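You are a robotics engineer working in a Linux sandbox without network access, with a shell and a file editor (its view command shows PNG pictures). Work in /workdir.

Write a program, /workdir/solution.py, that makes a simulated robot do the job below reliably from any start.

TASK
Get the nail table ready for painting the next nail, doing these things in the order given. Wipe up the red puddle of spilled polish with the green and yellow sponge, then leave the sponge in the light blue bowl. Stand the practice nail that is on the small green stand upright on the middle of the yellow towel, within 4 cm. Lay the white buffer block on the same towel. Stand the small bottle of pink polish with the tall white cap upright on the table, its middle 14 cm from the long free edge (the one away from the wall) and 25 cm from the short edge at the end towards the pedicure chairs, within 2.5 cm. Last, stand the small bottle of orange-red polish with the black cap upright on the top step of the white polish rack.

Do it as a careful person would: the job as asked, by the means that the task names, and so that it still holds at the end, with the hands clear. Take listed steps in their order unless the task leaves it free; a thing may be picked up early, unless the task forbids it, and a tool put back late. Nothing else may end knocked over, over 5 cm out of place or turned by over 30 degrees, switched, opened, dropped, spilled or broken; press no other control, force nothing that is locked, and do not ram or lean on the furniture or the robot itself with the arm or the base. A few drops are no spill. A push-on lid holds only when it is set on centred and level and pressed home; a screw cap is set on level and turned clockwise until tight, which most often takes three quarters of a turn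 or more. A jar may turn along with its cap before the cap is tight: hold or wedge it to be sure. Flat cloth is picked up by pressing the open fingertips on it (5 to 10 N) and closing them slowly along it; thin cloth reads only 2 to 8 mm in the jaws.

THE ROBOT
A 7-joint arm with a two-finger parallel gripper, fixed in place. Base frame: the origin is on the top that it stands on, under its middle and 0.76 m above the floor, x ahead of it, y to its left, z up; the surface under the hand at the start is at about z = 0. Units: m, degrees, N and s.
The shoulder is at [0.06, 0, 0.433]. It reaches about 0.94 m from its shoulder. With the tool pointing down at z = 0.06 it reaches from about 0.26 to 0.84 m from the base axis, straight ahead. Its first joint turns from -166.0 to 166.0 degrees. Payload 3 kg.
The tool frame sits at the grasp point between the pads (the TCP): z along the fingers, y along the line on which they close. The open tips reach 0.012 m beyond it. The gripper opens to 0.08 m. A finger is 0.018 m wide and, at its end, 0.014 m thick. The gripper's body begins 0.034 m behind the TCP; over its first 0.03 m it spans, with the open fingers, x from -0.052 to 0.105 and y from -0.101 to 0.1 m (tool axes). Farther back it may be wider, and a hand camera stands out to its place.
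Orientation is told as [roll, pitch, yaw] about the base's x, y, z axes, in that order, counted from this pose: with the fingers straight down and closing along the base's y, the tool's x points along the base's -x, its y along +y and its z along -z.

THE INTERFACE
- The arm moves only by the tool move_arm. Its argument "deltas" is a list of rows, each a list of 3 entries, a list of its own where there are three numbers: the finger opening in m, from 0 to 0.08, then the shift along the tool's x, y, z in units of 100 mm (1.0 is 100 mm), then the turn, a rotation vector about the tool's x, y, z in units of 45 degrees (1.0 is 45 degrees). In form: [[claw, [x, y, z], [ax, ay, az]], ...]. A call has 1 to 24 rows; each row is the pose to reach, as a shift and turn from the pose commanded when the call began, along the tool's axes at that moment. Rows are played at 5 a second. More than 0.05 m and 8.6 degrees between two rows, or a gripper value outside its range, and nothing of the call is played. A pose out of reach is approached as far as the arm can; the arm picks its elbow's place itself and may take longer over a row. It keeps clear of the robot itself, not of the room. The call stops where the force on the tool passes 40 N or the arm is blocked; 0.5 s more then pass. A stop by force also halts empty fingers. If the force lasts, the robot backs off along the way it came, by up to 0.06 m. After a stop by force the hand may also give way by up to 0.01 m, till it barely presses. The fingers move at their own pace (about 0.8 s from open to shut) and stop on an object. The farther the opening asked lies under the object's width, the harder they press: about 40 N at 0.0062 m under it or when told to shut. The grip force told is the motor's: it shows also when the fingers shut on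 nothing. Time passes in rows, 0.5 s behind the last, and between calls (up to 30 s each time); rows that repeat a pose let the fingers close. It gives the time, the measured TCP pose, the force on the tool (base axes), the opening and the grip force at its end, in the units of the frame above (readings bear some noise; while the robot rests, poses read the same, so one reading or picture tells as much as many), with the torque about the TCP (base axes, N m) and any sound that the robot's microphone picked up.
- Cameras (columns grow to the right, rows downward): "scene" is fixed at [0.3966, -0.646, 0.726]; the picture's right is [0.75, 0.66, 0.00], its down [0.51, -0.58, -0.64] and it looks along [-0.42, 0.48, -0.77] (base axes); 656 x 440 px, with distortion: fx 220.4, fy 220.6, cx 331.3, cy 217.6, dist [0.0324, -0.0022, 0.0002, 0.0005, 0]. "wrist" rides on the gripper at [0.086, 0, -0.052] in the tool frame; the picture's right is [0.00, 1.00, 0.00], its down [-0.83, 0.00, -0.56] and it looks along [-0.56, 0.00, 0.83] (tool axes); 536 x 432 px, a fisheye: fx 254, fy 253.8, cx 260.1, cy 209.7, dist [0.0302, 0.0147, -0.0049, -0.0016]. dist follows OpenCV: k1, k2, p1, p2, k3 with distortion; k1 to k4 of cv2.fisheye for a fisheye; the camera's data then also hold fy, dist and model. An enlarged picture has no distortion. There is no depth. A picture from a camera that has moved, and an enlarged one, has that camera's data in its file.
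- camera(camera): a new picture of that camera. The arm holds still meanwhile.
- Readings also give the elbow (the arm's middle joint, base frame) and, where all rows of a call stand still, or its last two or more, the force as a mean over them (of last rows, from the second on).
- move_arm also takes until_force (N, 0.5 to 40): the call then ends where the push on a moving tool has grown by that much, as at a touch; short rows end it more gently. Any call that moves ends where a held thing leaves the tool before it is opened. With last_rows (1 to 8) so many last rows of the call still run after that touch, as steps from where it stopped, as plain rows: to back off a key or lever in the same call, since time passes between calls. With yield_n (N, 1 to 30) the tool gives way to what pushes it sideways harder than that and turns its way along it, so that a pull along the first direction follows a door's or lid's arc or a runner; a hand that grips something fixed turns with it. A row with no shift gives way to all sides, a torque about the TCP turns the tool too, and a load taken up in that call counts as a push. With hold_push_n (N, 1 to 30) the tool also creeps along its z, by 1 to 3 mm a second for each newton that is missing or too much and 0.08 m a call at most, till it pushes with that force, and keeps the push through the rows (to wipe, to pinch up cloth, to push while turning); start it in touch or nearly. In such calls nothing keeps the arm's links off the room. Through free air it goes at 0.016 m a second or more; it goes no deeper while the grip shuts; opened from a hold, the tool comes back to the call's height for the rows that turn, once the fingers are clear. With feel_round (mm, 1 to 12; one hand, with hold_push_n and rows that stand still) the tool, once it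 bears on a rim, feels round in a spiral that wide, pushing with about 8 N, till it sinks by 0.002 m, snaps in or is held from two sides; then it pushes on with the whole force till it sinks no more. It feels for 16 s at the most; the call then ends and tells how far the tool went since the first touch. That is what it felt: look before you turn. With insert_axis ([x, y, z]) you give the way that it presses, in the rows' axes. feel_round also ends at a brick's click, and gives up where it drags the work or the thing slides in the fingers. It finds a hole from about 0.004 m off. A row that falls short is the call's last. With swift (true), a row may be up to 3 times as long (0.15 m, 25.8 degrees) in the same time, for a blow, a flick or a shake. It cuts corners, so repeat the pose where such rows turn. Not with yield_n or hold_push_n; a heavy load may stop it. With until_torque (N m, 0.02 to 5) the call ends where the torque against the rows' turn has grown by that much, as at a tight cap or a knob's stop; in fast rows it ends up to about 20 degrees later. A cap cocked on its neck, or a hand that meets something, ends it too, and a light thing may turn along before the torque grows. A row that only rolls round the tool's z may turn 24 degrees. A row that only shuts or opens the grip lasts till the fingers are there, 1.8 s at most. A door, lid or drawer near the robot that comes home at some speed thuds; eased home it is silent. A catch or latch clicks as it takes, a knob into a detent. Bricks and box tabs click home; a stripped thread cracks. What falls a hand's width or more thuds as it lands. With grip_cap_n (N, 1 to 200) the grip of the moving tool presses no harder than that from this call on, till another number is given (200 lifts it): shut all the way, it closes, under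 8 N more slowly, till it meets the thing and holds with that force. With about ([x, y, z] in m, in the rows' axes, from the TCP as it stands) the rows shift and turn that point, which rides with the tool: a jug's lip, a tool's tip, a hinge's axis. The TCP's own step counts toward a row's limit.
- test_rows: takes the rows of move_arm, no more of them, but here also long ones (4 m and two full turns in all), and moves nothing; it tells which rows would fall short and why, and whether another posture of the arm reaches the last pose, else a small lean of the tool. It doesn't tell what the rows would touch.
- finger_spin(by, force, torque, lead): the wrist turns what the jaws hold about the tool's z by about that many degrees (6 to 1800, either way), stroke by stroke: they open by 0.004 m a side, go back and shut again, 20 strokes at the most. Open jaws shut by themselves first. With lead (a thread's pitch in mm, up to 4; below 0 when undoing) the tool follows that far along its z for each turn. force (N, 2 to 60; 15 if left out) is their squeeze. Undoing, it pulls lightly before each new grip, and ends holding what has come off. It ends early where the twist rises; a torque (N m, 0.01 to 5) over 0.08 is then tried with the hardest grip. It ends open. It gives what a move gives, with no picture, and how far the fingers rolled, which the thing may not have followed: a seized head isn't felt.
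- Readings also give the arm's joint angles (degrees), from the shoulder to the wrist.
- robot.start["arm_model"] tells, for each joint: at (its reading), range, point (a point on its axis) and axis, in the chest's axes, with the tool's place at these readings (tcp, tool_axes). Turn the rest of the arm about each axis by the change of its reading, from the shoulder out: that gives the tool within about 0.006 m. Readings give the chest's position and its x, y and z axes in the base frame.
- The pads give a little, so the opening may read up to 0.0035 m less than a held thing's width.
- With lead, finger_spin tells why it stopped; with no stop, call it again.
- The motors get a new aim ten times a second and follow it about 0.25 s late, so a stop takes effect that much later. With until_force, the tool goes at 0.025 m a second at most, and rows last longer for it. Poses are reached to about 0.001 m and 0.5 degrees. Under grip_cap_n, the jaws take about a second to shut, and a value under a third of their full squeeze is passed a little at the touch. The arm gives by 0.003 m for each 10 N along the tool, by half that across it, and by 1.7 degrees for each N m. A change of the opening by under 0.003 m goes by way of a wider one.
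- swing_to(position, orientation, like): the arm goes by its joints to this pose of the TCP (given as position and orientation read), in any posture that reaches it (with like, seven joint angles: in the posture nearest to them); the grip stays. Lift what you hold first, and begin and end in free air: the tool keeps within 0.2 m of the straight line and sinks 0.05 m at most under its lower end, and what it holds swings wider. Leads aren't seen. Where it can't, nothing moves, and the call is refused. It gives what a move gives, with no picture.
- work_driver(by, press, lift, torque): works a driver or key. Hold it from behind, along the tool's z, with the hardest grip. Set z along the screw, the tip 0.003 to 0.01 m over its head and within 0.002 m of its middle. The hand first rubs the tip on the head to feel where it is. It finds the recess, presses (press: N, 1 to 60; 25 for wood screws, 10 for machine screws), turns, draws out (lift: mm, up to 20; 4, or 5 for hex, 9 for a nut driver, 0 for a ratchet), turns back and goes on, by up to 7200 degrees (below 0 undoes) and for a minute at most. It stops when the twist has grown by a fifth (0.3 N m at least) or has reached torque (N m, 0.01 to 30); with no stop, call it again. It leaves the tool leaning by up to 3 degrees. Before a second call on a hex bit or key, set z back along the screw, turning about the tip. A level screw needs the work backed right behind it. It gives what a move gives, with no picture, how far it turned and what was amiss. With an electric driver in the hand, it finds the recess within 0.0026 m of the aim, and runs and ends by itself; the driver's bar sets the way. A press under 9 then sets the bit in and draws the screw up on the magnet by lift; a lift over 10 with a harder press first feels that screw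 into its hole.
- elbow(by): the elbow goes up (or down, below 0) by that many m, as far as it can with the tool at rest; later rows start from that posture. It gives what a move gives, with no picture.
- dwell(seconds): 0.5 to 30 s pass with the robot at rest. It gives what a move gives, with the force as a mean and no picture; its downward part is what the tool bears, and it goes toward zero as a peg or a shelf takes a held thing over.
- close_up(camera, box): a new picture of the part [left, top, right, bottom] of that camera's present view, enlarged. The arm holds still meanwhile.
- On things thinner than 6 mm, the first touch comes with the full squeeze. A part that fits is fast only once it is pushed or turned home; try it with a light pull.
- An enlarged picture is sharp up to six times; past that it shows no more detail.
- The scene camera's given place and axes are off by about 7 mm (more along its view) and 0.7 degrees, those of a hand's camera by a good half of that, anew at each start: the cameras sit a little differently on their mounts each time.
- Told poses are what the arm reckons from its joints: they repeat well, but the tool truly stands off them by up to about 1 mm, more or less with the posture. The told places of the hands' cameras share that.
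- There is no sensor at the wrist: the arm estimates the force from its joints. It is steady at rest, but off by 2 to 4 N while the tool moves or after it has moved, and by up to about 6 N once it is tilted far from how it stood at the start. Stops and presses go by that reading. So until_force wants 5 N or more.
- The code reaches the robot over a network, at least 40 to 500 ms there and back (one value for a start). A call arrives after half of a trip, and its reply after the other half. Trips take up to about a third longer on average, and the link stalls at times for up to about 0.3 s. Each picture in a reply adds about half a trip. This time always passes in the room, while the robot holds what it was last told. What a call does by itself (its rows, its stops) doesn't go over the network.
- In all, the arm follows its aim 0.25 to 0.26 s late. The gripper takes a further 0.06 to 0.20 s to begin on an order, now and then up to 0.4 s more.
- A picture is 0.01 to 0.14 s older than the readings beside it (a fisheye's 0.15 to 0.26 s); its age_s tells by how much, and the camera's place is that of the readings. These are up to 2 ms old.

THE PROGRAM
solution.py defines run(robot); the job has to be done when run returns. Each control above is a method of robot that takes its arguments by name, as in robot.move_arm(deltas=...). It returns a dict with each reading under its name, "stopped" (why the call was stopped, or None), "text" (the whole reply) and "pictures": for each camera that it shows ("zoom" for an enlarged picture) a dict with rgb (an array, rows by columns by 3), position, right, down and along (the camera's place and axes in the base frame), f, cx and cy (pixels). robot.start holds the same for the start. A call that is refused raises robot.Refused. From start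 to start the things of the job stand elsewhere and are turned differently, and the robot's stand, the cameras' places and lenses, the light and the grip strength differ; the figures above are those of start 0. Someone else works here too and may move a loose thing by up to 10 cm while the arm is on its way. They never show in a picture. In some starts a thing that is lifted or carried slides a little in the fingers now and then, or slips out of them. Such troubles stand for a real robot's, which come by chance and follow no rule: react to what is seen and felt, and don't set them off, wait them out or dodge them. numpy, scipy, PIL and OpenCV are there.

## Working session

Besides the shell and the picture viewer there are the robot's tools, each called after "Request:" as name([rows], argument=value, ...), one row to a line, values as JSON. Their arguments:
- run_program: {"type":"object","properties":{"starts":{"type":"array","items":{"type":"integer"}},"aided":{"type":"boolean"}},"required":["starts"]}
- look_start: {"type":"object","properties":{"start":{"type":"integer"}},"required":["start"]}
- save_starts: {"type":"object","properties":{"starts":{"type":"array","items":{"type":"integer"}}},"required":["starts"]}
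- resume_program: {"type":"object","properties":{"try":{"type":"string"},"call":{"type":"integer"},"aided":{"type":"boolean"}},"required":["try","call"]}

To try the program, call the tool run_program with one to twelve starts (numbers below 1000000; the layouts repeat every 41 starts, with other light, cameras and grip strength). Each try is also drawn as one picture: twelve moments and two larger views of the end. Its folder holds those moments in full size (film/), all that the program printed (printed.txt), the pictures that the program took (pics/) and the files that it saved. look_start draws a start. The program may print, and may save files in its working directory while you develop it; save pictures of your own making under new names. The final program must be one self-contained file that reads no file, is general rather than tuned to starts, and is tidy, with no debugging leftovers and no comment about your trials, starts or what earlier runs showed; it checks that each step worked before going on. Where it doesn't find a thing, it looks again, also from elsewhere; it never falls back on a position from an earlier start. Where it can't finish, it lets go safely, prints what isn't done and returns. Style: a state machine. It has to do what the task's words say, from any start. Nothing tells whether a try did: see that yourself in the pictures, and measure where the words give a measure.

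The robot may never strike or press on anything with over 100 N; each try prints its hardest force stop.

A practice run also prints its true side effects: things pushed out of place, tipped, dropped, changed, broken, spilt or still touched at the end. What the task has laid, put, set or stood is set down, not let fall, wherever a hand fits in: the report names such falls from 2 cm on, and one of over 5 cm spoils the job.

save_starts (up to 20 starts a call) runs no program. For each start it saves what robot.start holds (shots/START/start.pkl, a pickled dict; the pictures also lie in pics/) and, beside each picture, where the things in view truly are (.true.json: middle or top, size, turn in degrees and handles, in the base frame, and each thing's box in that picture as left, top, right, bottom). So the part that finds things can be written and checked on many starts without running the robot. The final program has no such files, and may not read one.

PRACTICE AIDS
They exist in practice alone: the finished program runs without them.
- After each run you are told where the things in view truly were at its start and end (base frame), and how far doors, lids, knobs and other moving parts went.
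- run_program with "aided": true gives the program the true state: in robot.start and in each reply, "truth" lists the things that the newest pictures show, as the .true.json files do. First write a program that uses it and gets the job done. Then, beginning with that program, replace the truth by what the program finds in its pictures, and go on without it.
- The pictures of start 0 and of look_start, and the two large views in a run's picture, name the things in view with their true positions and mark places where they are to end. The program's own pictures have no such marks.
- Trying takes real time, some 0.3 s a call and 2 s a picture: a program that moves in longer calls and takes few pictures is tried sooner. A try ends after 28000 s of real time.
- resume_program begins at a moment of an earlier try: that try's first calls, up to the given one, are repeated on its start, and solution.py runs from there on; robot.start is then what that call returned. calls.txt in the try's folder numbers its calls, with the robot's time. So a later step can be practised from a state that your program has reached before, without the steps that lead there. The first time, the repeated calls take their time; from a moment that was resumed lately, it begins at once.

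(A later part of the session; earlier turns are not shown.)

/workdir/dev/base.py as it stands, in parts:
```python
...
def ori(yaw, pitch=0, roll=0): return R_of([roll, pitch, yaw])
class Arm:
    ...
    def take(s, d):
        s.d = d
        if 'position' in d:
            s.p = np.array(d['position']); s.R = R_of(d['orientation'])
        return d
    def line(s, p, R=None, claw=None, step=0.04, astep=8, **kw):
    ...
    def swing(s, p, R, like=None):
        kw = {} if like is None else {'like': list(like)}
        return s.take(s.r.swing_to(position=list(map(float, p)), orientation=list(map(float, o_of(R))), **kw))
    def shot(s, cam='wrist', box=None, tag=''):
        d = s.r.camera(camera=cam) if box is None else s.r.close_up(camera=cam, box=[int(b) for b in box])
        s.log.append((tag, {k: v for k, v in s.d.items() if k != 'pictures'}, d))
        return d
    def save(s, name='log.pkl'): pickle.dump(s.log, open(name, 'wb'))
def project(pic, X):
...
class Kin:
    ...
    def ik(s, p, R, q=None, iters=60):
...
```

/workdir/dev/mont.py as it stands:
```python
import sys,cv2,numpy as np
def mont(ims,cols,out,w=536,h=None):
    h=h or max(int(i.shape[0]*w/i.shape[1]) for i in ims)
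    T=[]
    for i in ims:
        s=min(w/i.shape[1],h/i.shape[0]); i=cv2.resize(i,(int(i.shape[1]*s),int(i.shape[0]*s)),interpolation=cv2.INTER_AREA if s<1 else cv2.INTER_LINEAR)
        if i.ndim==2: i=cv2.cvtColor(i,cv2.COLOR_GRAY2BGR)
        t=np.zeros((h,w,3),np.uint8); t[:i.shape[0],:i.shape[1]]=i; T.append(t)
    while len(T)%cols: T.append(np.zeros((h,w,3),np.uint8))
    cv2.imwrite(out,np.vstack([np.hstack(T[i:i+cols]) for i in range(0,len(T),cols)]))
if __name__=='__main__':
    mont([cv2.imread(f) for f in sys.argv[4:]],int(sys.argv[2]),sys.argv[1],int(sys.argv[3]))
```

View /workdir/dev/m.png

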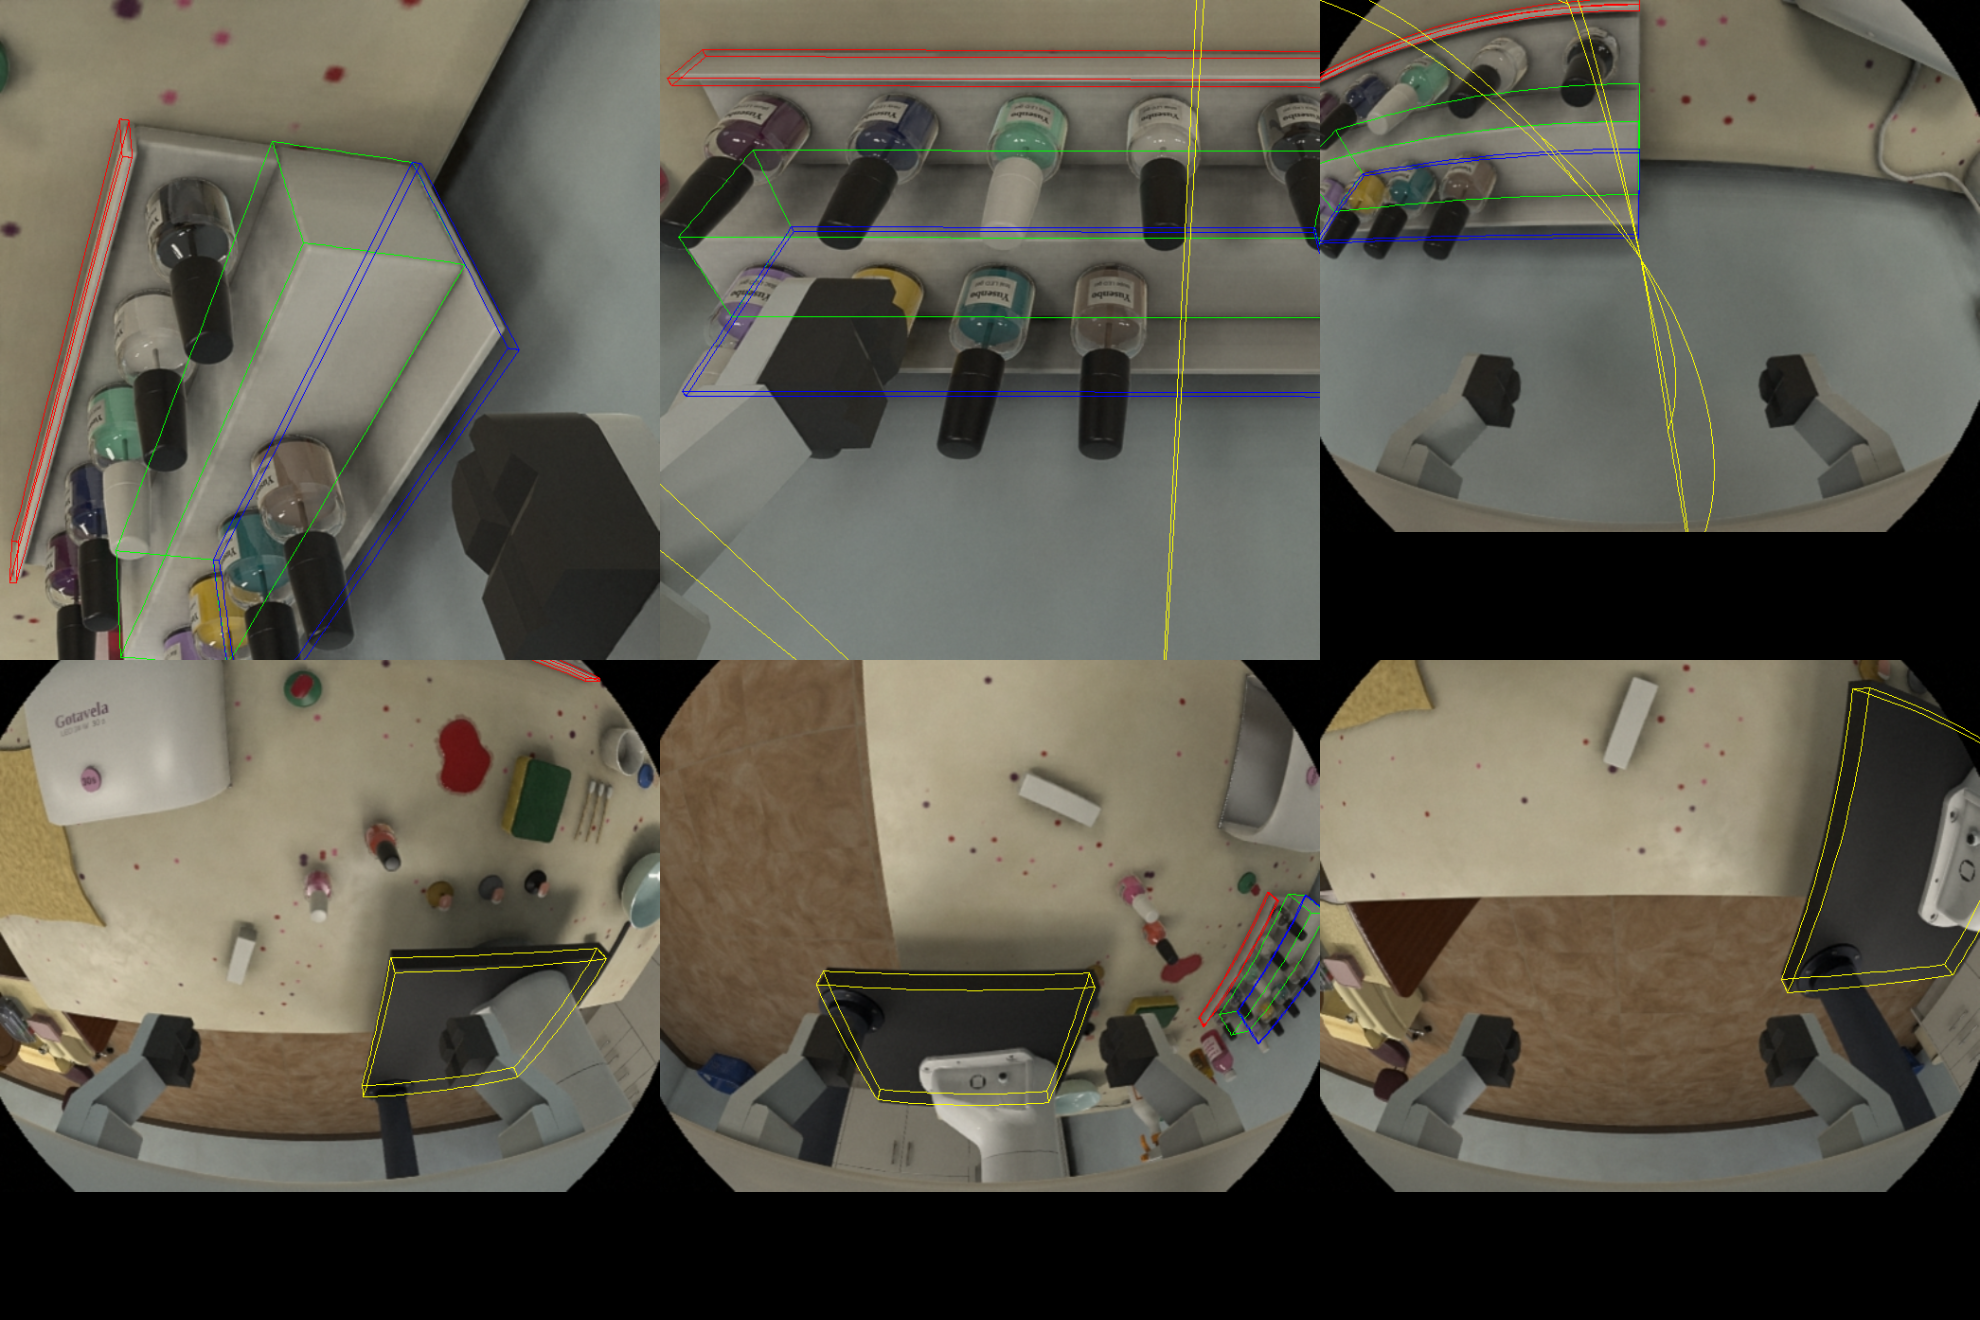

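Request:
run_program(starts=[0], aided=true)

```text
start 0: the program ran to its end; ended at 47 s after 36 calls; force stops 0; side effects: sponge tipped; soak bowl was pushed out of place; soak bowl was dropped, not set down; sponge was laid on the spill, not wiped over it; picture: runs/007_start0/film.png
truly, at the start (base frame, m): sponge middle [0.327, 0.041, 0.016]; soak bowl middle [0.23, -0.255, 0.028], turned 100.0 degrees; practice nail on the green stand middle [0.422, 0.316, 0.013], turned 147.0 degrees; yellow hand towel middle [0.287, 0.782, 0.003], its own corners [[0.133, 0.632, 0.003], [0.415, 0.627, 0.003], [0.431, 0.914, 0.003], [0.148, 0.92, 0.003]], 100% lying open; white buffer block middle [0.087, 0.411, 0.013], turned -21.0 degrees; pink polish middle [0.2, 0.3, 0.025], turned -90.0 degrees; nail table top [0.255, 0.225, 0.0], turned 0.0 degrees; coral polish middle [0.26, 0.23, 0.025], turned -70.0 degrees; top step of the polish rack top [0.585, 0.14, 0.061], turned 0.0 degrees; nail lamp key middle [0.36, 0.5, 0.099], slid to -0.0 (shut 0.0, open 0.002); pink polish brush cap middle [0.2, 0.3, 0.042], turned -90.0 degrees; coral polish brush cap middle [0.26, 0.23, 0.042], turned -70.0 degrees; nail lamp middle [0.4, 0.5, 0.049], turned 0.0 degrees; practice nail on the gold stand middle [0.185, 0.14, 0.013], turned 0.0 degrees; black polish brush cap middle [0.523, 0.27, 0.054], turned -88.0 degrees
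truly, at the end (base frame, m): sponge middle [0.387, 0.069, 0.049]; soak bowl middle [0.383, 0.066, 0.028], turned 143.0 degrees; practice nail on the green stand middle [0.422, 0.316, 0.013], turned 147.0 degrees; yellow hand towel middle [0.287, 0.782, 0.003], its own corners [[0.133, 0.632, 0.003], [0.415, 0.627, 0.003], [0.431, 0.914, 0.003], [0.148, 0.92, 0.003]], 100% lying open; white buffer block middle [0.087, 0.411, 0.013], turned -21.0 degrees; pink polish middle [0.2, 0.3, 0.025], turned -90.0 degrees; nail table top [0.255, 0.225, 0.0], turned 0.0 degrees; coral polish middle [0.26, 0.23, 0.025], turned -70.0 degrees; top step of the polish rack top [0.585, 0.14, 0.061], turned 0.0 degrees; black polish brush cap middle [0.523, 0.27, 0.054], turned -88.0 degrees; white polish brush cap middle [0.523, 0.205, 0.054], turned -84.0 degrees; black polish middle [0.523, 0.27, 0.037], turned -88.0 degrees; nail lamp key middle [0.36, 0.5, 0.099], slid to -0.0 (shut 0.0, open 0.002); white polish middle [0.523, 0.205, 0.037], turned -84.0 degrees; taupe polish brush cap middle [0.587, 0.18, 0.104], turned -95.0 degrees; coral polish brush cap middle [0.26, 0.23, 0.042], turned -70.0 degrees
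truly, parts that move: nail lamp key slides from 0 (shut) to 2 (open) mm: -0 at the start, -0 to -0 on the way, -0 at the end; sanitiser spray trigger turns from 0 (shut) to 20 (open) degrees: -0 at the start, -0 to -0 on the way, -0 at the end
```

```bash
cd /workdir; cut -c1-260 runs/007_start0/log.txt; cat > dev/showlog.py <<'E'
import sys,pickle; sys.path.insert(0,'dev')
from mont import mont
import cv2
L=pickle.load(open(sys.argv[1]+'/log.pkl','rb')); ims=[]
for t,s,d in L:
    im=list(d['pictures'].values())[0]['rgb'][...,::-1].copy(); cv2.putText(im,t,(5,25),0,0.9,(0,255,0),2); ims.append(im)
mont(ims,int(sys.argv[2]),'dev/m.png',int(sys.argv[3]),int(int(sys.argv[3])*0.82))
E
python3 dev/showlog.py runs/007_start0 4 420
```

```text
down 6.1 [0.3273, 0.0406, 0.0227] [-0.1, 0.0, -2.2] F [-0.1, 0.4, 1.8] gap 0.08 0.1 None
grip 10.2 [0.3276, 0.0407, 0.0234] [-0.1, -0.1, -2.6] F [-0.3, 0.4, 1.9] gap 0.0504 4.9 None
    {'name': 'sponge', 'centre': [0.327, 0.041, 0.016], 'corners': [[0.284, 0.073, 0.003], [0.281, 0.012, 0.003], [0.37, 0.008, 0.003], [0.372, 0.069, 0.003]], 'top_z': 0.032}
lift 12.0 [0.3273, 0.0409, 0.0599] [-0.2, 0.1, -1.6] F [-0.6, 0.1, 0.5] gap 0.0462 6.0 None
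    {'name': 'sponge', 'centre': [0.327, 0.041, 0.052], 'corners': [[0.284, 0.073, 0.039], [0.282, 0.011, 0.039], [0.37, 0.009, 0.039], [0.371, 0.07, 0.039]], 'top_z': 0.069}
over 14.0 [0.36, 0.141, 0.0602] [0.0, -0.1, -2.3] F [-0.7, -1.3, -0.4] gap 0.0462 5.8 None
press 16.2 [0.3598, 0.139, 0.0257] [0.0, -0.1, -1.7] F [-0.2, -0.4, 1.2] gap 0.0462 5.8 None
press 18.3 [0.3601, 0.1403, 0.0244] [0.0, -0.1, -2.3] F [-0.6, -0.5, 1.0] gap 0.0462 5.8 None
press 20.4 [0.3606, 0.1402, 0.0225] [-0.3, 0.2, -1.8] F [-0.2, -0.3, 2.6] gap 0.0462 6.0 None
press 22.4 [0.3603, 0.1399, 0.0203] [0.3, 0.0, -2.1] F [-0.1, 0.8, 5.3] gap 0.0462 6.3 None
press 24.5 [0.3596, 0.1401, 0.0194] [0.3, 0.0, -2.1] F [1.2, 0.7, 7.8] gap 0.0464 7.1 None
    {'name': 'sponge', 'centre': [0.359, 0.14, 0.016], 'corners': [[0.317, 0.172, 0.003], [0.315, 0.111, 0.029], [0.403, 0.108, 0.003], [0.405, 0.169, 0.004]], 'top_z': 0.032}
wipe 26.3 [0.3882, 0.1398, 0.0176] [-0.4, 0.2, -1.9] F [-5.1, -0.3, 8.0] gap 0.0462 5.6 None
wipe 28.1 [0.3328, 0.1393, 0.0178] [-0.1, -0.5, -2.2] F [5.1, -0.1, 7.0] gap 0.0462 5.9 None
    {'name': 'sponge', 'centre': [0.333, 0.139, 0.016], 'corners': [[0.291, 0.172, 0.029], [0.289, 0.11, 0.028], [0.377, 0.108, 0.004], [0.379, 0.167, 0.004]], 'top_z': 0.034}
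up 31.1 [0.33, -0.0001, 0.1203] [0.1, 0.0, -2.2] F [-0.6, 0.8, 1.0] gap 0.0462 6.0 None
    {'name': 'sponge', 'centre': [0.33, 0.0, 0.113], 'corners': [[0.287, 0.033, 0.101], [0.285, -0.029, 0.101], [0.373, -0.032, 0.126], [0.375, 0.029, 0.125]], 'top_z': 0.13}
bowl 38.0 [0.2301, -0.2548, 0.0354] [-0.2, 0.0, -40.1] F [0.2, -0.9, 3.3] gap 0.0462 5.8 None
    {'name': 'sponge', 'centre': [0.23, -0.255, 0.033], 'corners': [[0.216, -0.203, 0.024], [0.176, -0.249, 0.024], [0.243, -0.306, 0.023], [0.283, -0.26, 0.023]], 'top_z': 0.051}
grip 40.3 [0.2301, -0.2548, 0.036] [-0.1, 0.0, -40.1] F [1.0, -0.4, 5.2] gap 0.0777 0.1 None
    {'name': 'sponge', 'centre': [0.23, -0.255, 0.198], 'corners': [[0.216, -0.203, 0.211], [0.176, -0.248, 0.185], [0.244, -0.307, 0.186], [0.283, -0.261, 0.185]], 'top_z': 0.214}
```

View /workdir/dev/m.png

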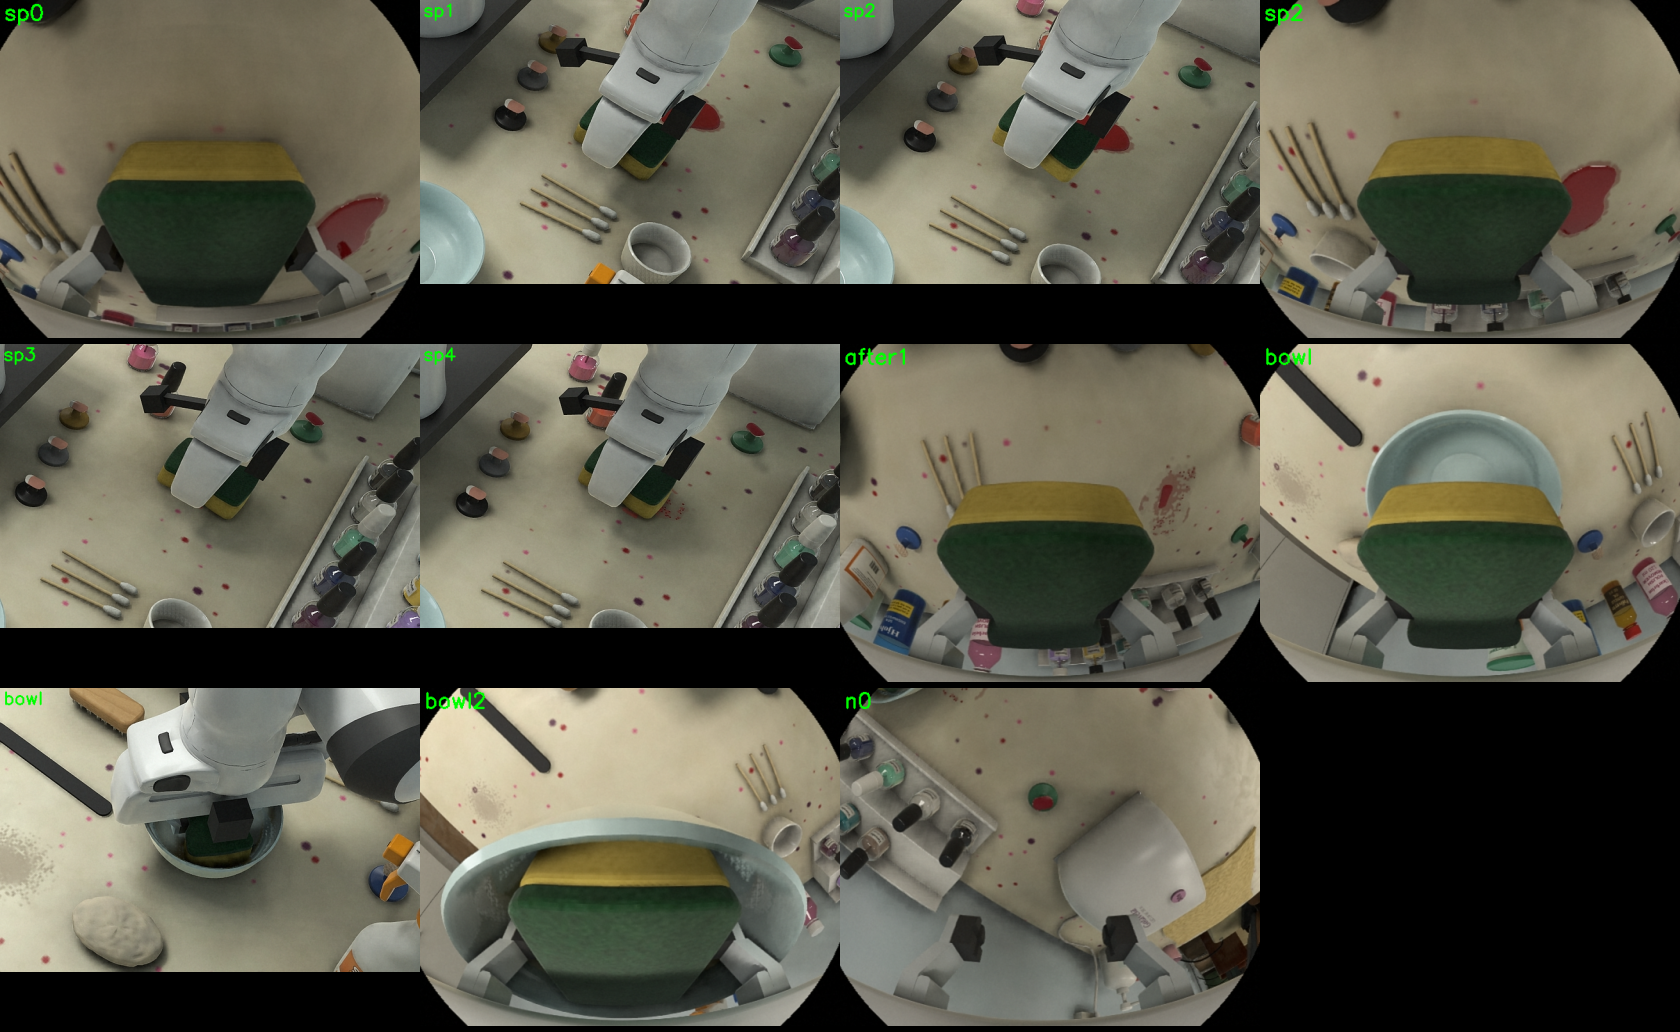

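```bash
cd /workdir; cat dev/base.py > solution.py; cat >> solution.py <<'E'

def run(robot):
    a = Arm(robot); K = Kin(robot.start); f = open('log.txt', 'w'); t0 = time.time()
    def P(tag):
        d = a.d; print(tag, round(time.time() - t0), d['time_s'], d['position'], d['orientation'], 'F', d['ft_force'], 'gap', d['finger_gap'], d['gripper_force'], d['stopped'], file=f, flush=True)
    def tr(d, n):
        for t in d['truth']:
            if t['name'].startswith(n): print('   ', {k: v for k, v in t.items() if k in ('name', 'centre', 'tilt', 'yaw', 'foot_top_z')}, file=f)
    def grip(w, **kw):
        a.claw = w; a.take(robot.move_arm(deltas=[[w, [0, 0, 0], [0, 0, 0]]] * 2, **kw)); P('grip')
    def path(pts, **kw):
        rows = [[a.claw, list(a.R.T @ (np.array(p) - a.p) * 10), [0, 0, 0]] for p in pts]
        a.take(robot.move_arm(deltas=rows, **kw))
    R = ori(-2)
    a.line([0.327, 0.041, 0.2], R); a.line([0.327, 0.041, 0.025], R); P('down')
    grip(0.0, grip_cap_n=10)
    a.line([0.327, 0.041, 0.06], R)
    for k in range(3):
        a.line([0.36, 0.14, 0.06], R); a.line([0.36, 0.14, 0.021], R); P('press')
        path([[0.36 + 0.035 * np.sin(t), 0.14 + 0.0 * np.cos(t), 0.021] for t in np.linspace(0, 4 * np.pi, 25)[1:]]); P('wipe')
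        a.line([a.p[0], a.p[1], 0.06], R); a.line([0.48, 0.14, 0.17], R); a.shot(tag='w%d' % k); a.line([0.36, 0.14, 0.17], R)
    a.line([0.33, 0.0, 0.12], R); a.line([0.23, -0.255, 0.12], ori(-40))
    a.line([0.23, -0.255, 0.043], ori(-40)); P('bowl')
    grip(0.066); tr(a.shot(tag='bowl'), 'sponge'); a.line([0.23, -0.255, 0.2], ori(-40)); tr(a.shot(tag='bowl2'), 'so')
    n = 'practice nail on the green'
    R = ori(110, -20)
    a.line([0.38, 0.05, 0.25], ori(30)); a.line([0.422, 0.316, 0.2], R, claw=0.06); a.line([0.422, 0.316, 0.05], R)
    a.line([0.422, 0.316, 0.016], R, until_force=6); P('nail'); tr(a.shot(tag='n0'), n); grip(0, grip_cap_n=15); tr(a.shot(tag='n1'), n)
    a.line([0.422, 0.316, 0.17], R); P('lift'); tr(a.shot(tag='n2'), n)
    R = ori(75, -20); a.line([0.287, 0.782, 0.17], R); a.line([0.287, 0.782, 0.04], R); tr(a.shot(tag='n3'), n)
    a.line([0.287, 0.782, 0.015], R, until_force=5); P('set'); tr(a.shot(tag='n4'), n); grip(0.055); a.line([0.287, 0.782, 0.17], R); tr(a.shot(tag='n5'), n)
    R = ori(-21+90-90, 0); R = ori(-21); n = 'white buffer'
    a.line([0.087, 0.411, 0.17], ori(159), claw=0.05); a.line([0.087, 0.411, 0.018]); grip(0, grip_cap_n=15); a.line([0.087, 0.411, 0.08]); tr(a.shot(tag='b'), n)
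    a.line([0.2, 0.69, 0.08], ori(150)); a.line([0.2, 0.69, 0.035]); a.line([0.2, 0.69, 0.015], until_force=5); P('set'); tr(a.shot(tag='b'), n); grip(0.045); a.line([0.2, 0.69, 0.2]); tr(a.shot(tag='b'), n)
    R = ori(50, 40); n = 'pink polish'
    a.line([0.2, 0.3, 0.17], R, claw=0.05); a.line([0.2, 0.3, 0.058], R); tr(a.shot(tag='p0'), n); grip(0, grip_cap_n=20); tr(a.shot(tag='p1'), n); a.line([0.2, 0.3, 0.1], R); tr(a.shot(tag='p2'), n)
    R = ori(90, 40); a.line([0.02, 0.6, 0.1], R); a.line([0.02, 0.6, 0.066], R); a.line([0.02, 0.6, 0.05], R, until_force=5); P('set'); tr(a.shot(tag='p3'), n); grip(0.05); a.line([0.02, 0.6, 0.2], R); tr(a.shot(tag='p4'), n)
    R = ori(40, -20); n = 'coral polish'
    a.line([0.33, 0.3, 0.25], ori(40, 0)); a.line([0.26, 0.23, 0.17], ori(220, -20), claw=0.05); R = a.R; a.line([0.26, 0.23, 0.058], R); tr(a.shot(tag='c0'), n); grip(0, grip_cap_n=20); a.line([0.26, 0.23, 0.17], R); tr(a.shot(tag='c1'), n)
    a.line([0.42, 0.23, 0.19], ori(110, -20)); R = ori(0, -20); a.line([0.48, 0.25, 0.19], R); a.line([0.585, 0.25, 0.18], R); a.line([0.585, 0.25, 0.13], R); P('above'); a.line([0.585, 0.25, 0.11], R, until_force=5); P('set'); tr(a.shot(tag='c2'), n)
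    grip(0.045); a.line([0.57, 0.25, 0.2], R); a.line([0.45, 0.25, 0.22], ori(0)); tr(a.shot(tag='c3'), n)
    a.save()
E
```

```text
(no output)
```

Request:
run_program(starts=[0], aided=true)

```text
start 0: the program ran to its end; ended at 148 s after 92 calls; force stops 0; side effects: none; picture: runs/008_start0/film.png
truly, at the start (base frame, m): sponge middle [0.327, 0.041, 0.016]; soak bowl middle [0.23, -0.255, 0.028], turned 100.0 degrees; practice nail on the green stand middle [0.422, 0.316, 0.013], turned 147.0 degrees; yellow hand towel middle [0.287, 0.782, 0.003], its own corners [[0.133, 0.632, 0.003], [0.415, 0.627, 0.003], [0.431, 0.914, 0.003], [0.148, 0.92, 0.003]], 100% lying open; white buffer block middle [0.087, 0.411, 0.013], turned -21.0 degrees; pink polish middle [0.2, 0.3, 0.025], turned -90.0 degrees; nail table top [0.255, 0.225, 0.0], turned 0.0 degrees; coral polish middle [0.26, 0.23, 0.025], turned -70.0 degrees; top step of the polish rack top [0.585, 0.14, 0.061], turned 0.0 degrees; nail lamp key middle [0.36, 0.5, 0.099], slid to -0.0 (shut 0.0, open 0.002); pink polish brush cap middle [0.2, 0.3, 0.042], turned -90.0 degrees; coral polish brush cap middle [0.26, 0.23, 0.042], turned -70.0 degrees; nail lamp middle [0.4, 0.5, 0.049], turned 0.0 degrees; practice nail on the gold stand middle [0.185, 0.14, 0.013], turned 0.0 degrees; black polish brush cap middle [0.523, 0.27, 0.054], turned -88.0 degrees
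truly, at the end (base frame, m): sponge middle [0.229, -0.255, 0.036]; soak bowl middle [0.23, -0.255, 0.028], turned 100.0 degrees; practice nail on the green stand middle [0.286, 0.782, 0.018], turned 113.0 degrees; yellow hand towel middle [0.288, 0.782, 0.003], its own corners [[0.135, 0.634, 0.003], [0.414, 0.627, 0.003], [0.43, 0.913, 0.004], [0.148, 0.919, 0.003]], 100% lying open; white buffer block middle [0.199, 0.69, 0.018], turned -29.0 degrees; pink polish middle [0.02, 0.601, 0.025], turned -50.0 degrees; nail table top [0.255, 0.225, 0.0], turned 0.0 degrees; coral polish middle [0.584, 0.249, 0.087], turned 70.0 degrees; top step of the polish rack top [0.585, 0.14, 0.061], turned 0.0 degrees; coral polish brush cap middle [0.584, 0.249, 0.104], turned 70.0 degrees; black polish brush cap middle [0.523, 0.27, 0.054], turned -88.0 degrees; white polish brush cap middle [0.523, 0.205, 0.054], turned -84.0 degrees; taupe polish brush cap middle [0.587, 0.18, 0.104], turned -95.0 degrees; mint polish brush cap middle [0.523, 0.14, 0.054], turned -101.0 degrees; black polish middle [0.523, 0.27, 0.037], turned -88.0 degrees; white polish middle [0.523, 0.205, 0.037], turned -84.0 degrees
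truly, parts that move: nail lamp key slides from 0 (shut) to 2 (open) mm: -0 at the start, -0 to -0 on the way, -0 at the end; sanitiser spray trigger turns from 0 (shut) to 20 (open) degrees: -0 at the start, -0 to -0 on the way, -0 at the end; massage lotion pump slides from 0 (shut) to 13 (open) mm: -0 at the start, -0 to -0 on the way, -0 at the end; dial turns from 0 (shut) to 355 (open) degrees: 0 at the start, 0 to 0 on the way, 0 at the end
```

```bash
cd /workdir; D=$(ls -d runs/*_start0 | tail -1); cut -c1-200 $D/log.txt; python3 dev/showlog.py $D 6 320
```

```text
down 14 6.1 [0.3275, 0.0403, 0.025] [-0.4, -0.2, -2.1] F [-0.1, 0.4, 1.7] gap 0.08 0.1 None
grip 36 10.0 [0.3277, 0.0402, 0.025] [-0.4, -0.3, -1.7] F [-0.1, 0.7, 3.1] gap 0.0441 6.8 None
press 61 13.6 [0.3599, 0.1398, 0.0221] [0.2, -0.2, -2.4] F [1.1, 0.7, 5.9] gap 0.0428 7.5 None
wipe 104 19.0 [0.359, 0.1403, 0.0209] [0.2, -0.1, -2.3] F [-3.2, 0.2, 6.1] gap 0.0426 6.7 None
press 148 25.7 [0.3601, 0.14, 0.0224] [-0.1, 0.0, -1.8] F [-0.1, -0.6, 5.0] gap 0.0426 7.1 None
wipe 182 31.2 [0.3589, 0.1401, 0.0208] [-0.1, 0.2, -1.8] F [-4.0, 0.2, 6.3] gap 0.0426 6.7 None
press 225 37.7 [0.3603, 0.1391, 0.0224] [0.2, -0.1, -2.1] F [0.2, -1.5, 5.9] gap 0.0426 7.0 None
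wipe 254 43.2 [0.3589, 0.1402, 0.0204] [0.3, 0.2, -2.0] F [-4.2, 0.8, 6.8] gap 0.0426 7.3 None
bowl 315 53.8 [0.2296, -0.2556, 0.0437] [0.3, 0.0, -40.0] F [-0.4, -0.7, 2.1] gap 0.0424 6.2 None
grip 322 55.1 [0.2296, -0.2556, 0.0437] [0.3, 0.0, -40.0] F [-0.7, -1.0, 1.7] gap 0.0655 0.1 None
    {'name': 'sponge', 'centre': [0.229, -0.255, 0.036]}
    {'name': 'soak bowl', 'centre': [0.23, -0.255, 0.028], 'yaw': 100.0, 'tilt': 0, 'foot_top_z': [0.0, 0.056]}
nail 351 66.2 [0.4224, 0.3152, 0.0159] [-0.2, -19.8, 109.7] F [0.0, -0.5, 0.5] gap 0.0603 0.1 None
    {'name': 'practice nail on the green stand', 'centre': [0.422, 0.316, 0.013], 'yaw': 147.0, 'tilt': 0, 'foot_top_z': [0.0, 0.026]}
grip 358 69.4 [0.4222, 0.3153, 0.0158] [-0.1, -19.8, 109.8] F [0.1, -0.5, -0.3] gap 0.0357 12.1 None
    {'name': 'practice nail on the green stand', 'centre': [0.422, 0.316, 0.013], 'yaw': 147.0, 'tilt': 0, 'foot_top_z': [0.0, 0.026]}
lift 364 71.1 [0.4217, 0.3171, 0.1701] [0.0, -19.8, 110.3] F [0.1, -0.8, -0.5] gap 0.0357 11.9 None
    {'name': 'practice nail on the green stand', 'centre': [0.422, 0.318, 0.168], 'yaw': 148.0, 'tilt': 0, 'foot_top_z': [0.154, 0.181]}
    {'name': 'practice nail on the green stand', 'centre': [0.289, 0.781, 0.037], 'yaw': 113.0, 'tilt': 1, 'foot_top_z': [0.024, 0.051]}
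set 388 78.5 [0.2868, 0.7828, 0.02] [-0.3, -19.9, 75.1] F [-2.2, -0.1, 3.5] gap 0.0357 11.4 stopped in row 1: the force on the tool changed by as much as was asked; the commanded pose now lies on the 
    {'name': 'practice nail on the green stand', 'centre': [0.287, 0.783, 0.017], 'yaw': 113.0, 'tilt': 0, 'foot_top_z': [0.004, 0.03]}
grip 398 80.1 [0.2878, 0.7817, 0.0196] [-0.3, -19.9, 75.1] F [-1.0, 0.1, 2.2] gap 0.0546 0.0 None
    {'name': 'practice nail on the green stand', 'centre': [0.286, 0.782, 0.018], 'yaw': 113.0, 'tilt': 0, 'foot_top_z': [0.005, 0.031]}
grip 419 89.6 [0.0879, 0.4099, 0.0172] [-0.1, -0.1, 159.0] F [-0.2, -0.3, 1.6] gap 0.0248 11.9 None
    {'name': 'white buffer block', 'centre': [0.086, 0.411, 0.076], 'yaw': -21.0, 'tilt': 0, 'foot_top_z': [0.064, 0.089]}
set 442 96.0 [0.2004, 0.6912, 0.0221] [-0.4, 0.0, 150.3] F [0.7, 0.3, 1.9] gap 0.0248 12.4 stopped in row 1: the force on the tool changed by as much as was asked; the commanded pose now lies on the r
    {'name': 'white buffer block', 'centre': [0.199, 0.691, 0.017], 'yaw': -30.0, 'tilt': 0, 'foot_top_z': [0.004, 0.029]}
grip 449 97.8 [0.2003, 0.6897, 0.0211] [-0.4, 0.0, 150.3] F [0.0, 0.0, 0.2] gap 0.0447 0.1 None
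    {'name': 'white buffer block', 'centre': [0.199, 0.69, 0.018], 'yaw': -29.0, 'tilt': 1, 'foot_top_z': [0.006, 0.031]}
    {'name': 'pink polish', 'centre': [0.2, 0.3, 0.025], 'yaw': -90.0, 'tilt': 0, 'foot_top_z': [0.0, 0.049]}
    {'name': 'pink polish brush cap', 'centre': [0.2, 0.3, 0.042], 'yaw': -90.0, 'tilt': 0, 'foot_top_z': [0.009, 0.076]}
grip 468 107.2 [0.2002, 0.2998, 0.0582] [0.0, 40.0, 49.9] F [0.4, -1.7, 1.0] gap 0.021 19.6 None
    {'name': 'pink polish', 'centre': [0.2, 0.3, 0.025], 'yaw': -90.0, 'tilt': 1, 'foot_top_z': [0.0, 0.05]}
    {'name': 'pink polish brush cap', 'centre': [0.201, 0.3, 0.043], 'yaw': -90.0, 'tilt': 1, 'foot_top_z': [0.009, 0.077]}
    {'name': 'pink polish', 'centre': [0.2, 0.3, 0.066], 'yaw': -90.0, 'tilt': 1, 'foot_top_z': [0.042, 0.091]}
    {'name': 'pink polish brush cap', 'centre': [0.2, 0.3, 0.084], 'yaw': -90.0, 'tilt': 1, 'foot_top_z': [0.05, 0.118]}
set 491 113.7 [0.0201, 0.6007, 0.0587] [0.1, 39.6, 89.7] F [-0.3, -0.6, 2.6] gap 0.021 20.1 stopped in row 1: the force on the tool changed by as much as was asked; the commanded pose now lies on the 
    {'name': 'pink polish', 'centre': [0.02, 0.601, 0.025], 'yaw': -50.0, 'tilt': 1, 'foot_top_z': [0.0, 0.05]}
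    {'name': 'pink polish brush cap', 'centre': [0.02, 0.601, 0.043], 'yaw': -50.0, 'tilt': 1, 'foot_top_z': [0.009, 0.077]}
grip 497 115.5 [0.0201, 0.6006, 0.0586] [0.0, 39.6, 89.7] F [-0.3, -0.9, 1.9] gap 0.05 0.2 None
    {'name': 'pink polish', 'centre': [0.02, 0.601, 0.025], 'yaw': -50.0, 'tilt': 0, 'foot_top_z': [0.0, 0.049]}
    {'name': 'pink polish brush cap', 'centre': [0.02, 0.601, 0.042], 'yaw': -50.0, 'tilt': 0, 'foot_top_z': [0.009, 0.076]}
    {'name': 'coral polish', 'centre': [0.26, 0.23, 0.025], 'yaw': -70.0, 'tilt': 0, 'foot_top_z': [0.0, 0.049]}
    {'name': 'coral polish brush cap', 'centre': [0.26, 0.23, 0.042], 'yaw': -70.0, 'tilt': 0, 'foot_top_z': [0.009, 0.076]}
grip 521 130.7 [0.2604, 0.2293, 0.0581] [0.1, -19.8, -140.2] F [0.7, -1.3, 1.1] gap 0.021 18.6 None
    {'name': 'coral polish', 'centre': [0.26, 0.23, 0.136], 'yaw': -70.0, 'tilt': 1, 'foot_top_z': [0.112, 0.161]}
    {'name': 'coral polish brush cap', 'centre': [0.26, 0.23, 0.154], 'yaw': -70.0, 'tilt': 1, 'foot_top_z': [0.12, 0.188]}
above 554 141.6 [0.5854, 0.2501, 0.1303] [0.0, -19.9, -0.2] F [-0.8, -0.5, 1.4] gap 0.021 19.2 None
set 559 143.1 [0.5859, 0.251, 0.1204] [0.0, -19.9, -0.1] F [-0.4, 0.3, 2.6] gap 0.021 18.0 stopped in row 1: the force on the tool changed by as much as was asked; the commanded pose now lies on the r
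    {'name': 'coral polish', 'centre': [0.585, 0.251, 0.087], 'yaw': 70.0, 'tilt': 1, 'foot_top_z': [0.062, 0.112]}
    {'name': 'coral polish brush cap', 'centre': [0.585, 0.251, 0.105], 'yaw': 70.0, 'tilt': 1, 'foot_top_z': [0.071, 0.139]}
grip 566 144.8 [0.5849, 0.2504, 0.1205] [-0.4, -20.2, 0.0] F [-0.6, 0.1, 2.1] gap 0.0449 0.1 None
    {'name': 'coral polish', 'centre': [0.584, 0.249, 0.087], 'yaw': 70.0, 'tilt': 0, 'foot_top_z': [0.062, 0.111]}
    {'name': 'coral polish brush cap', 'centre': [0.584, 0.249, 0.104], 'yaw': 70.0, 'tilt': 0, 'foot_top_z': [0.071, 0.138]}
```

View /workdir/dev/m.png

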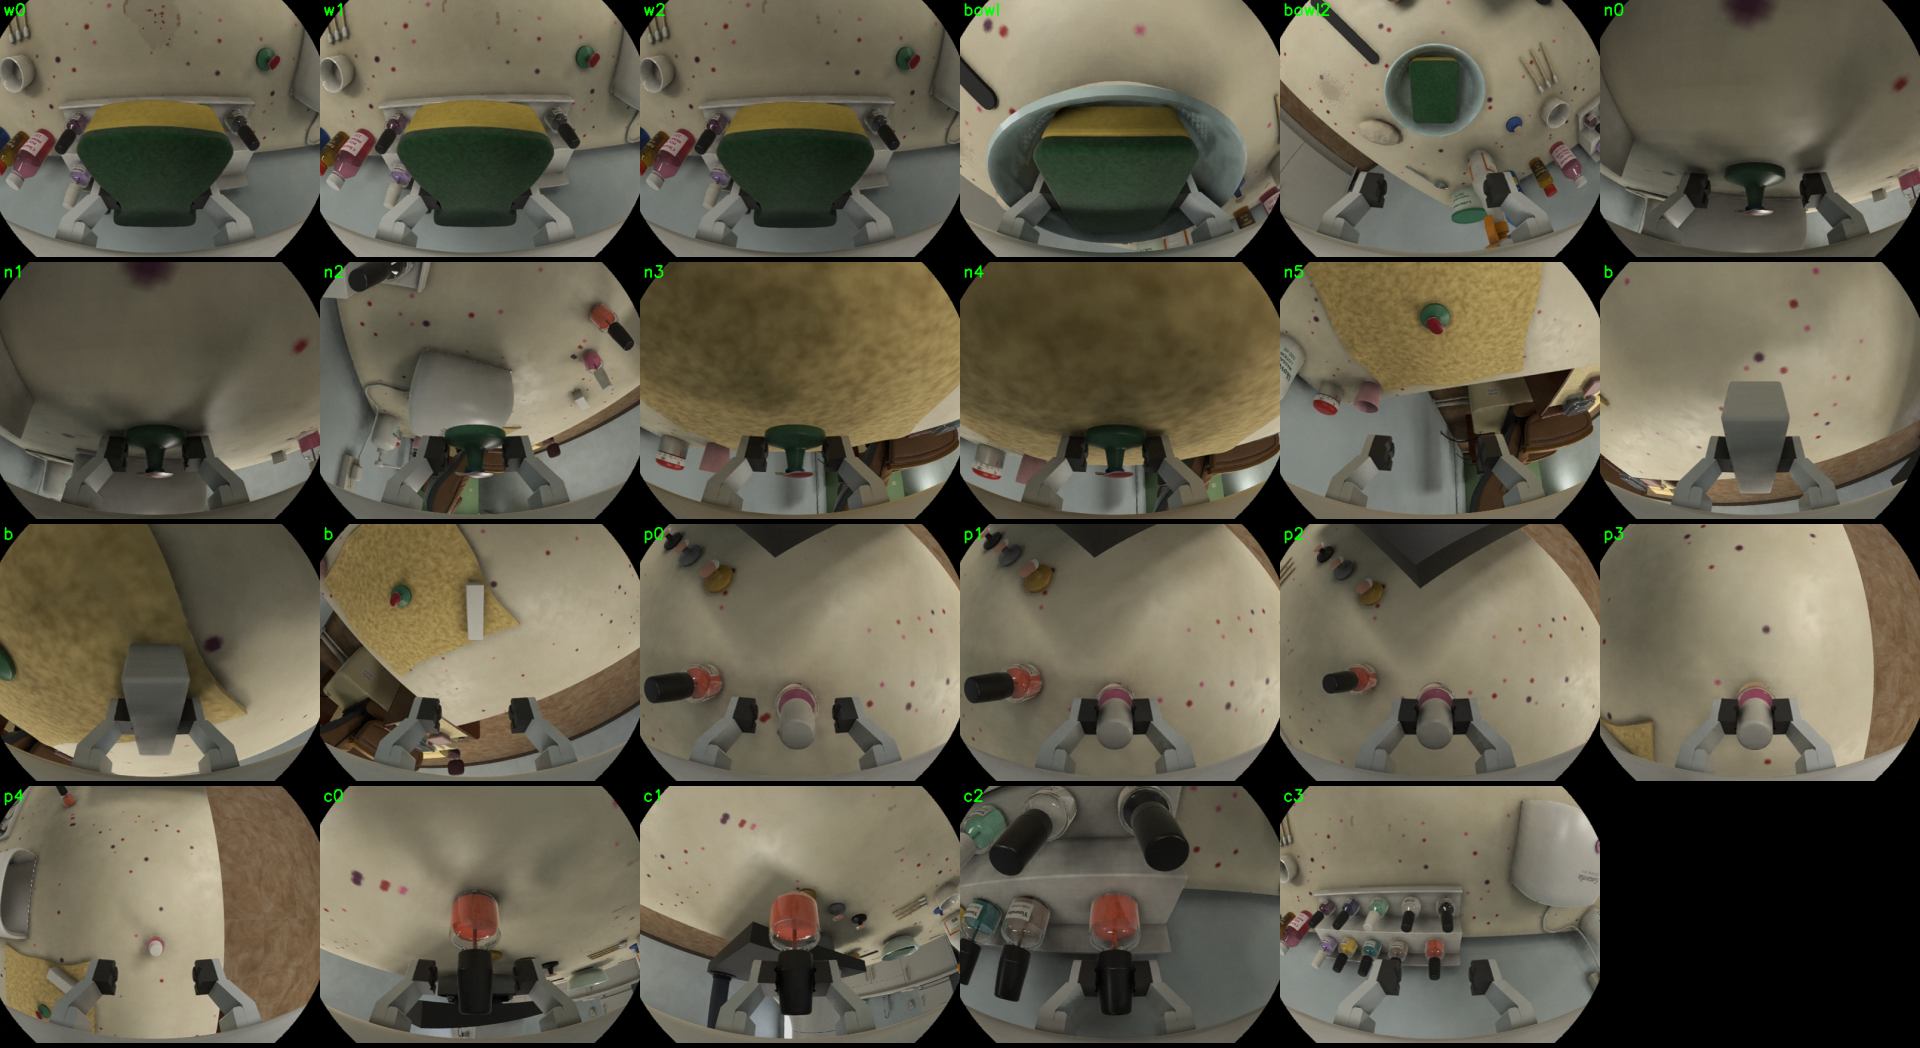

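```bash
cd /workdir
cat dev/base.py > solution.py; cat >> solution.py <<'E'

def run(robot):
    a = Arm(robot); K = Kin(robot.start); f = open('log.txt', 'w'); t0 = time.time()
    T = {t['name']: t for t in robot.start['truth']}
    a.log.append(('start', {}, robot.start))
    tab = T['nail table']; ty = tab['yaw']; Rz = Rot.from_euler('z', ty, degrees=True).as_matrix()
    def W(u, v, z): return np.array(tab['top']) + Rz @ [u - 0.375, 0.725 - v, z]
    def go(tag, p, R):
        q, e = K.ik(p, R)
        try:
            d = a.swing(p, R, np.degrees(q[0])); time.sleep(0.2)
            print(tag, round(time.time() - t0), d['time_s'], np.degrees(q[0]).round(), e.round(4), d['joint angles'], d['stopped'], file=f, flush=True)
            return a.shot(tag=tag)
        except robot.Refused as ex: print(tag, ex, file=f)
    def out(p, rmin):
        d = p[:2] - [0.06, 0]; r = np.linalg.norm(d)
        return np.r_[[0.06, 0] + d * max(1, rmin / r), p[2]]
    a.line([a.p[0], a.p[1], 0.38])
    for az in (65, 5, -55):
        go('s%d' % az, [0.06 + 0.27 * np.cos(np.radians(az)), 0.27 * np.sin(np.radians(az)), 0.42], ori(az, 22))
    go('e3', out(W(0.47, 0.98, 0.33), 0.33), ori(ty + 90, 0))
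    go('e2', out(W(0.5, 0.75, 0.31), 0.33), ori(ty + 180, 0))
    go('e1', out(W(0.3, 0.42, 0.4), 0.3), ori(ty + 90, 12))
    go('e4', out(W(0.5, 0.52, 0.31), 0.33), ori(ty - 40, 0))
    d = go('e5', out(W(0.56, 0.72, 0.25), 0.33), ori(ty, 8))
    if d:
        u = project(d['pictures']['wrist'], T['top step of the polish rack']['top'])[0]
        a.shot(box=[max(0, u[0] - 150), max(0, u[1] - 150), min(535, u[0] + 150), min(431, u[1] + 90)], tag='rackzoom')
    c = np.array(T['white buffer block']['centre']); az = np.degrees(np.arctan2(c[1], c[0] - 0.06))
    go('buf', out(np.r_[c[:2], 0.24], 0.27), ori(az, 25))
    a.save()
E
```

```text
(no output)
```

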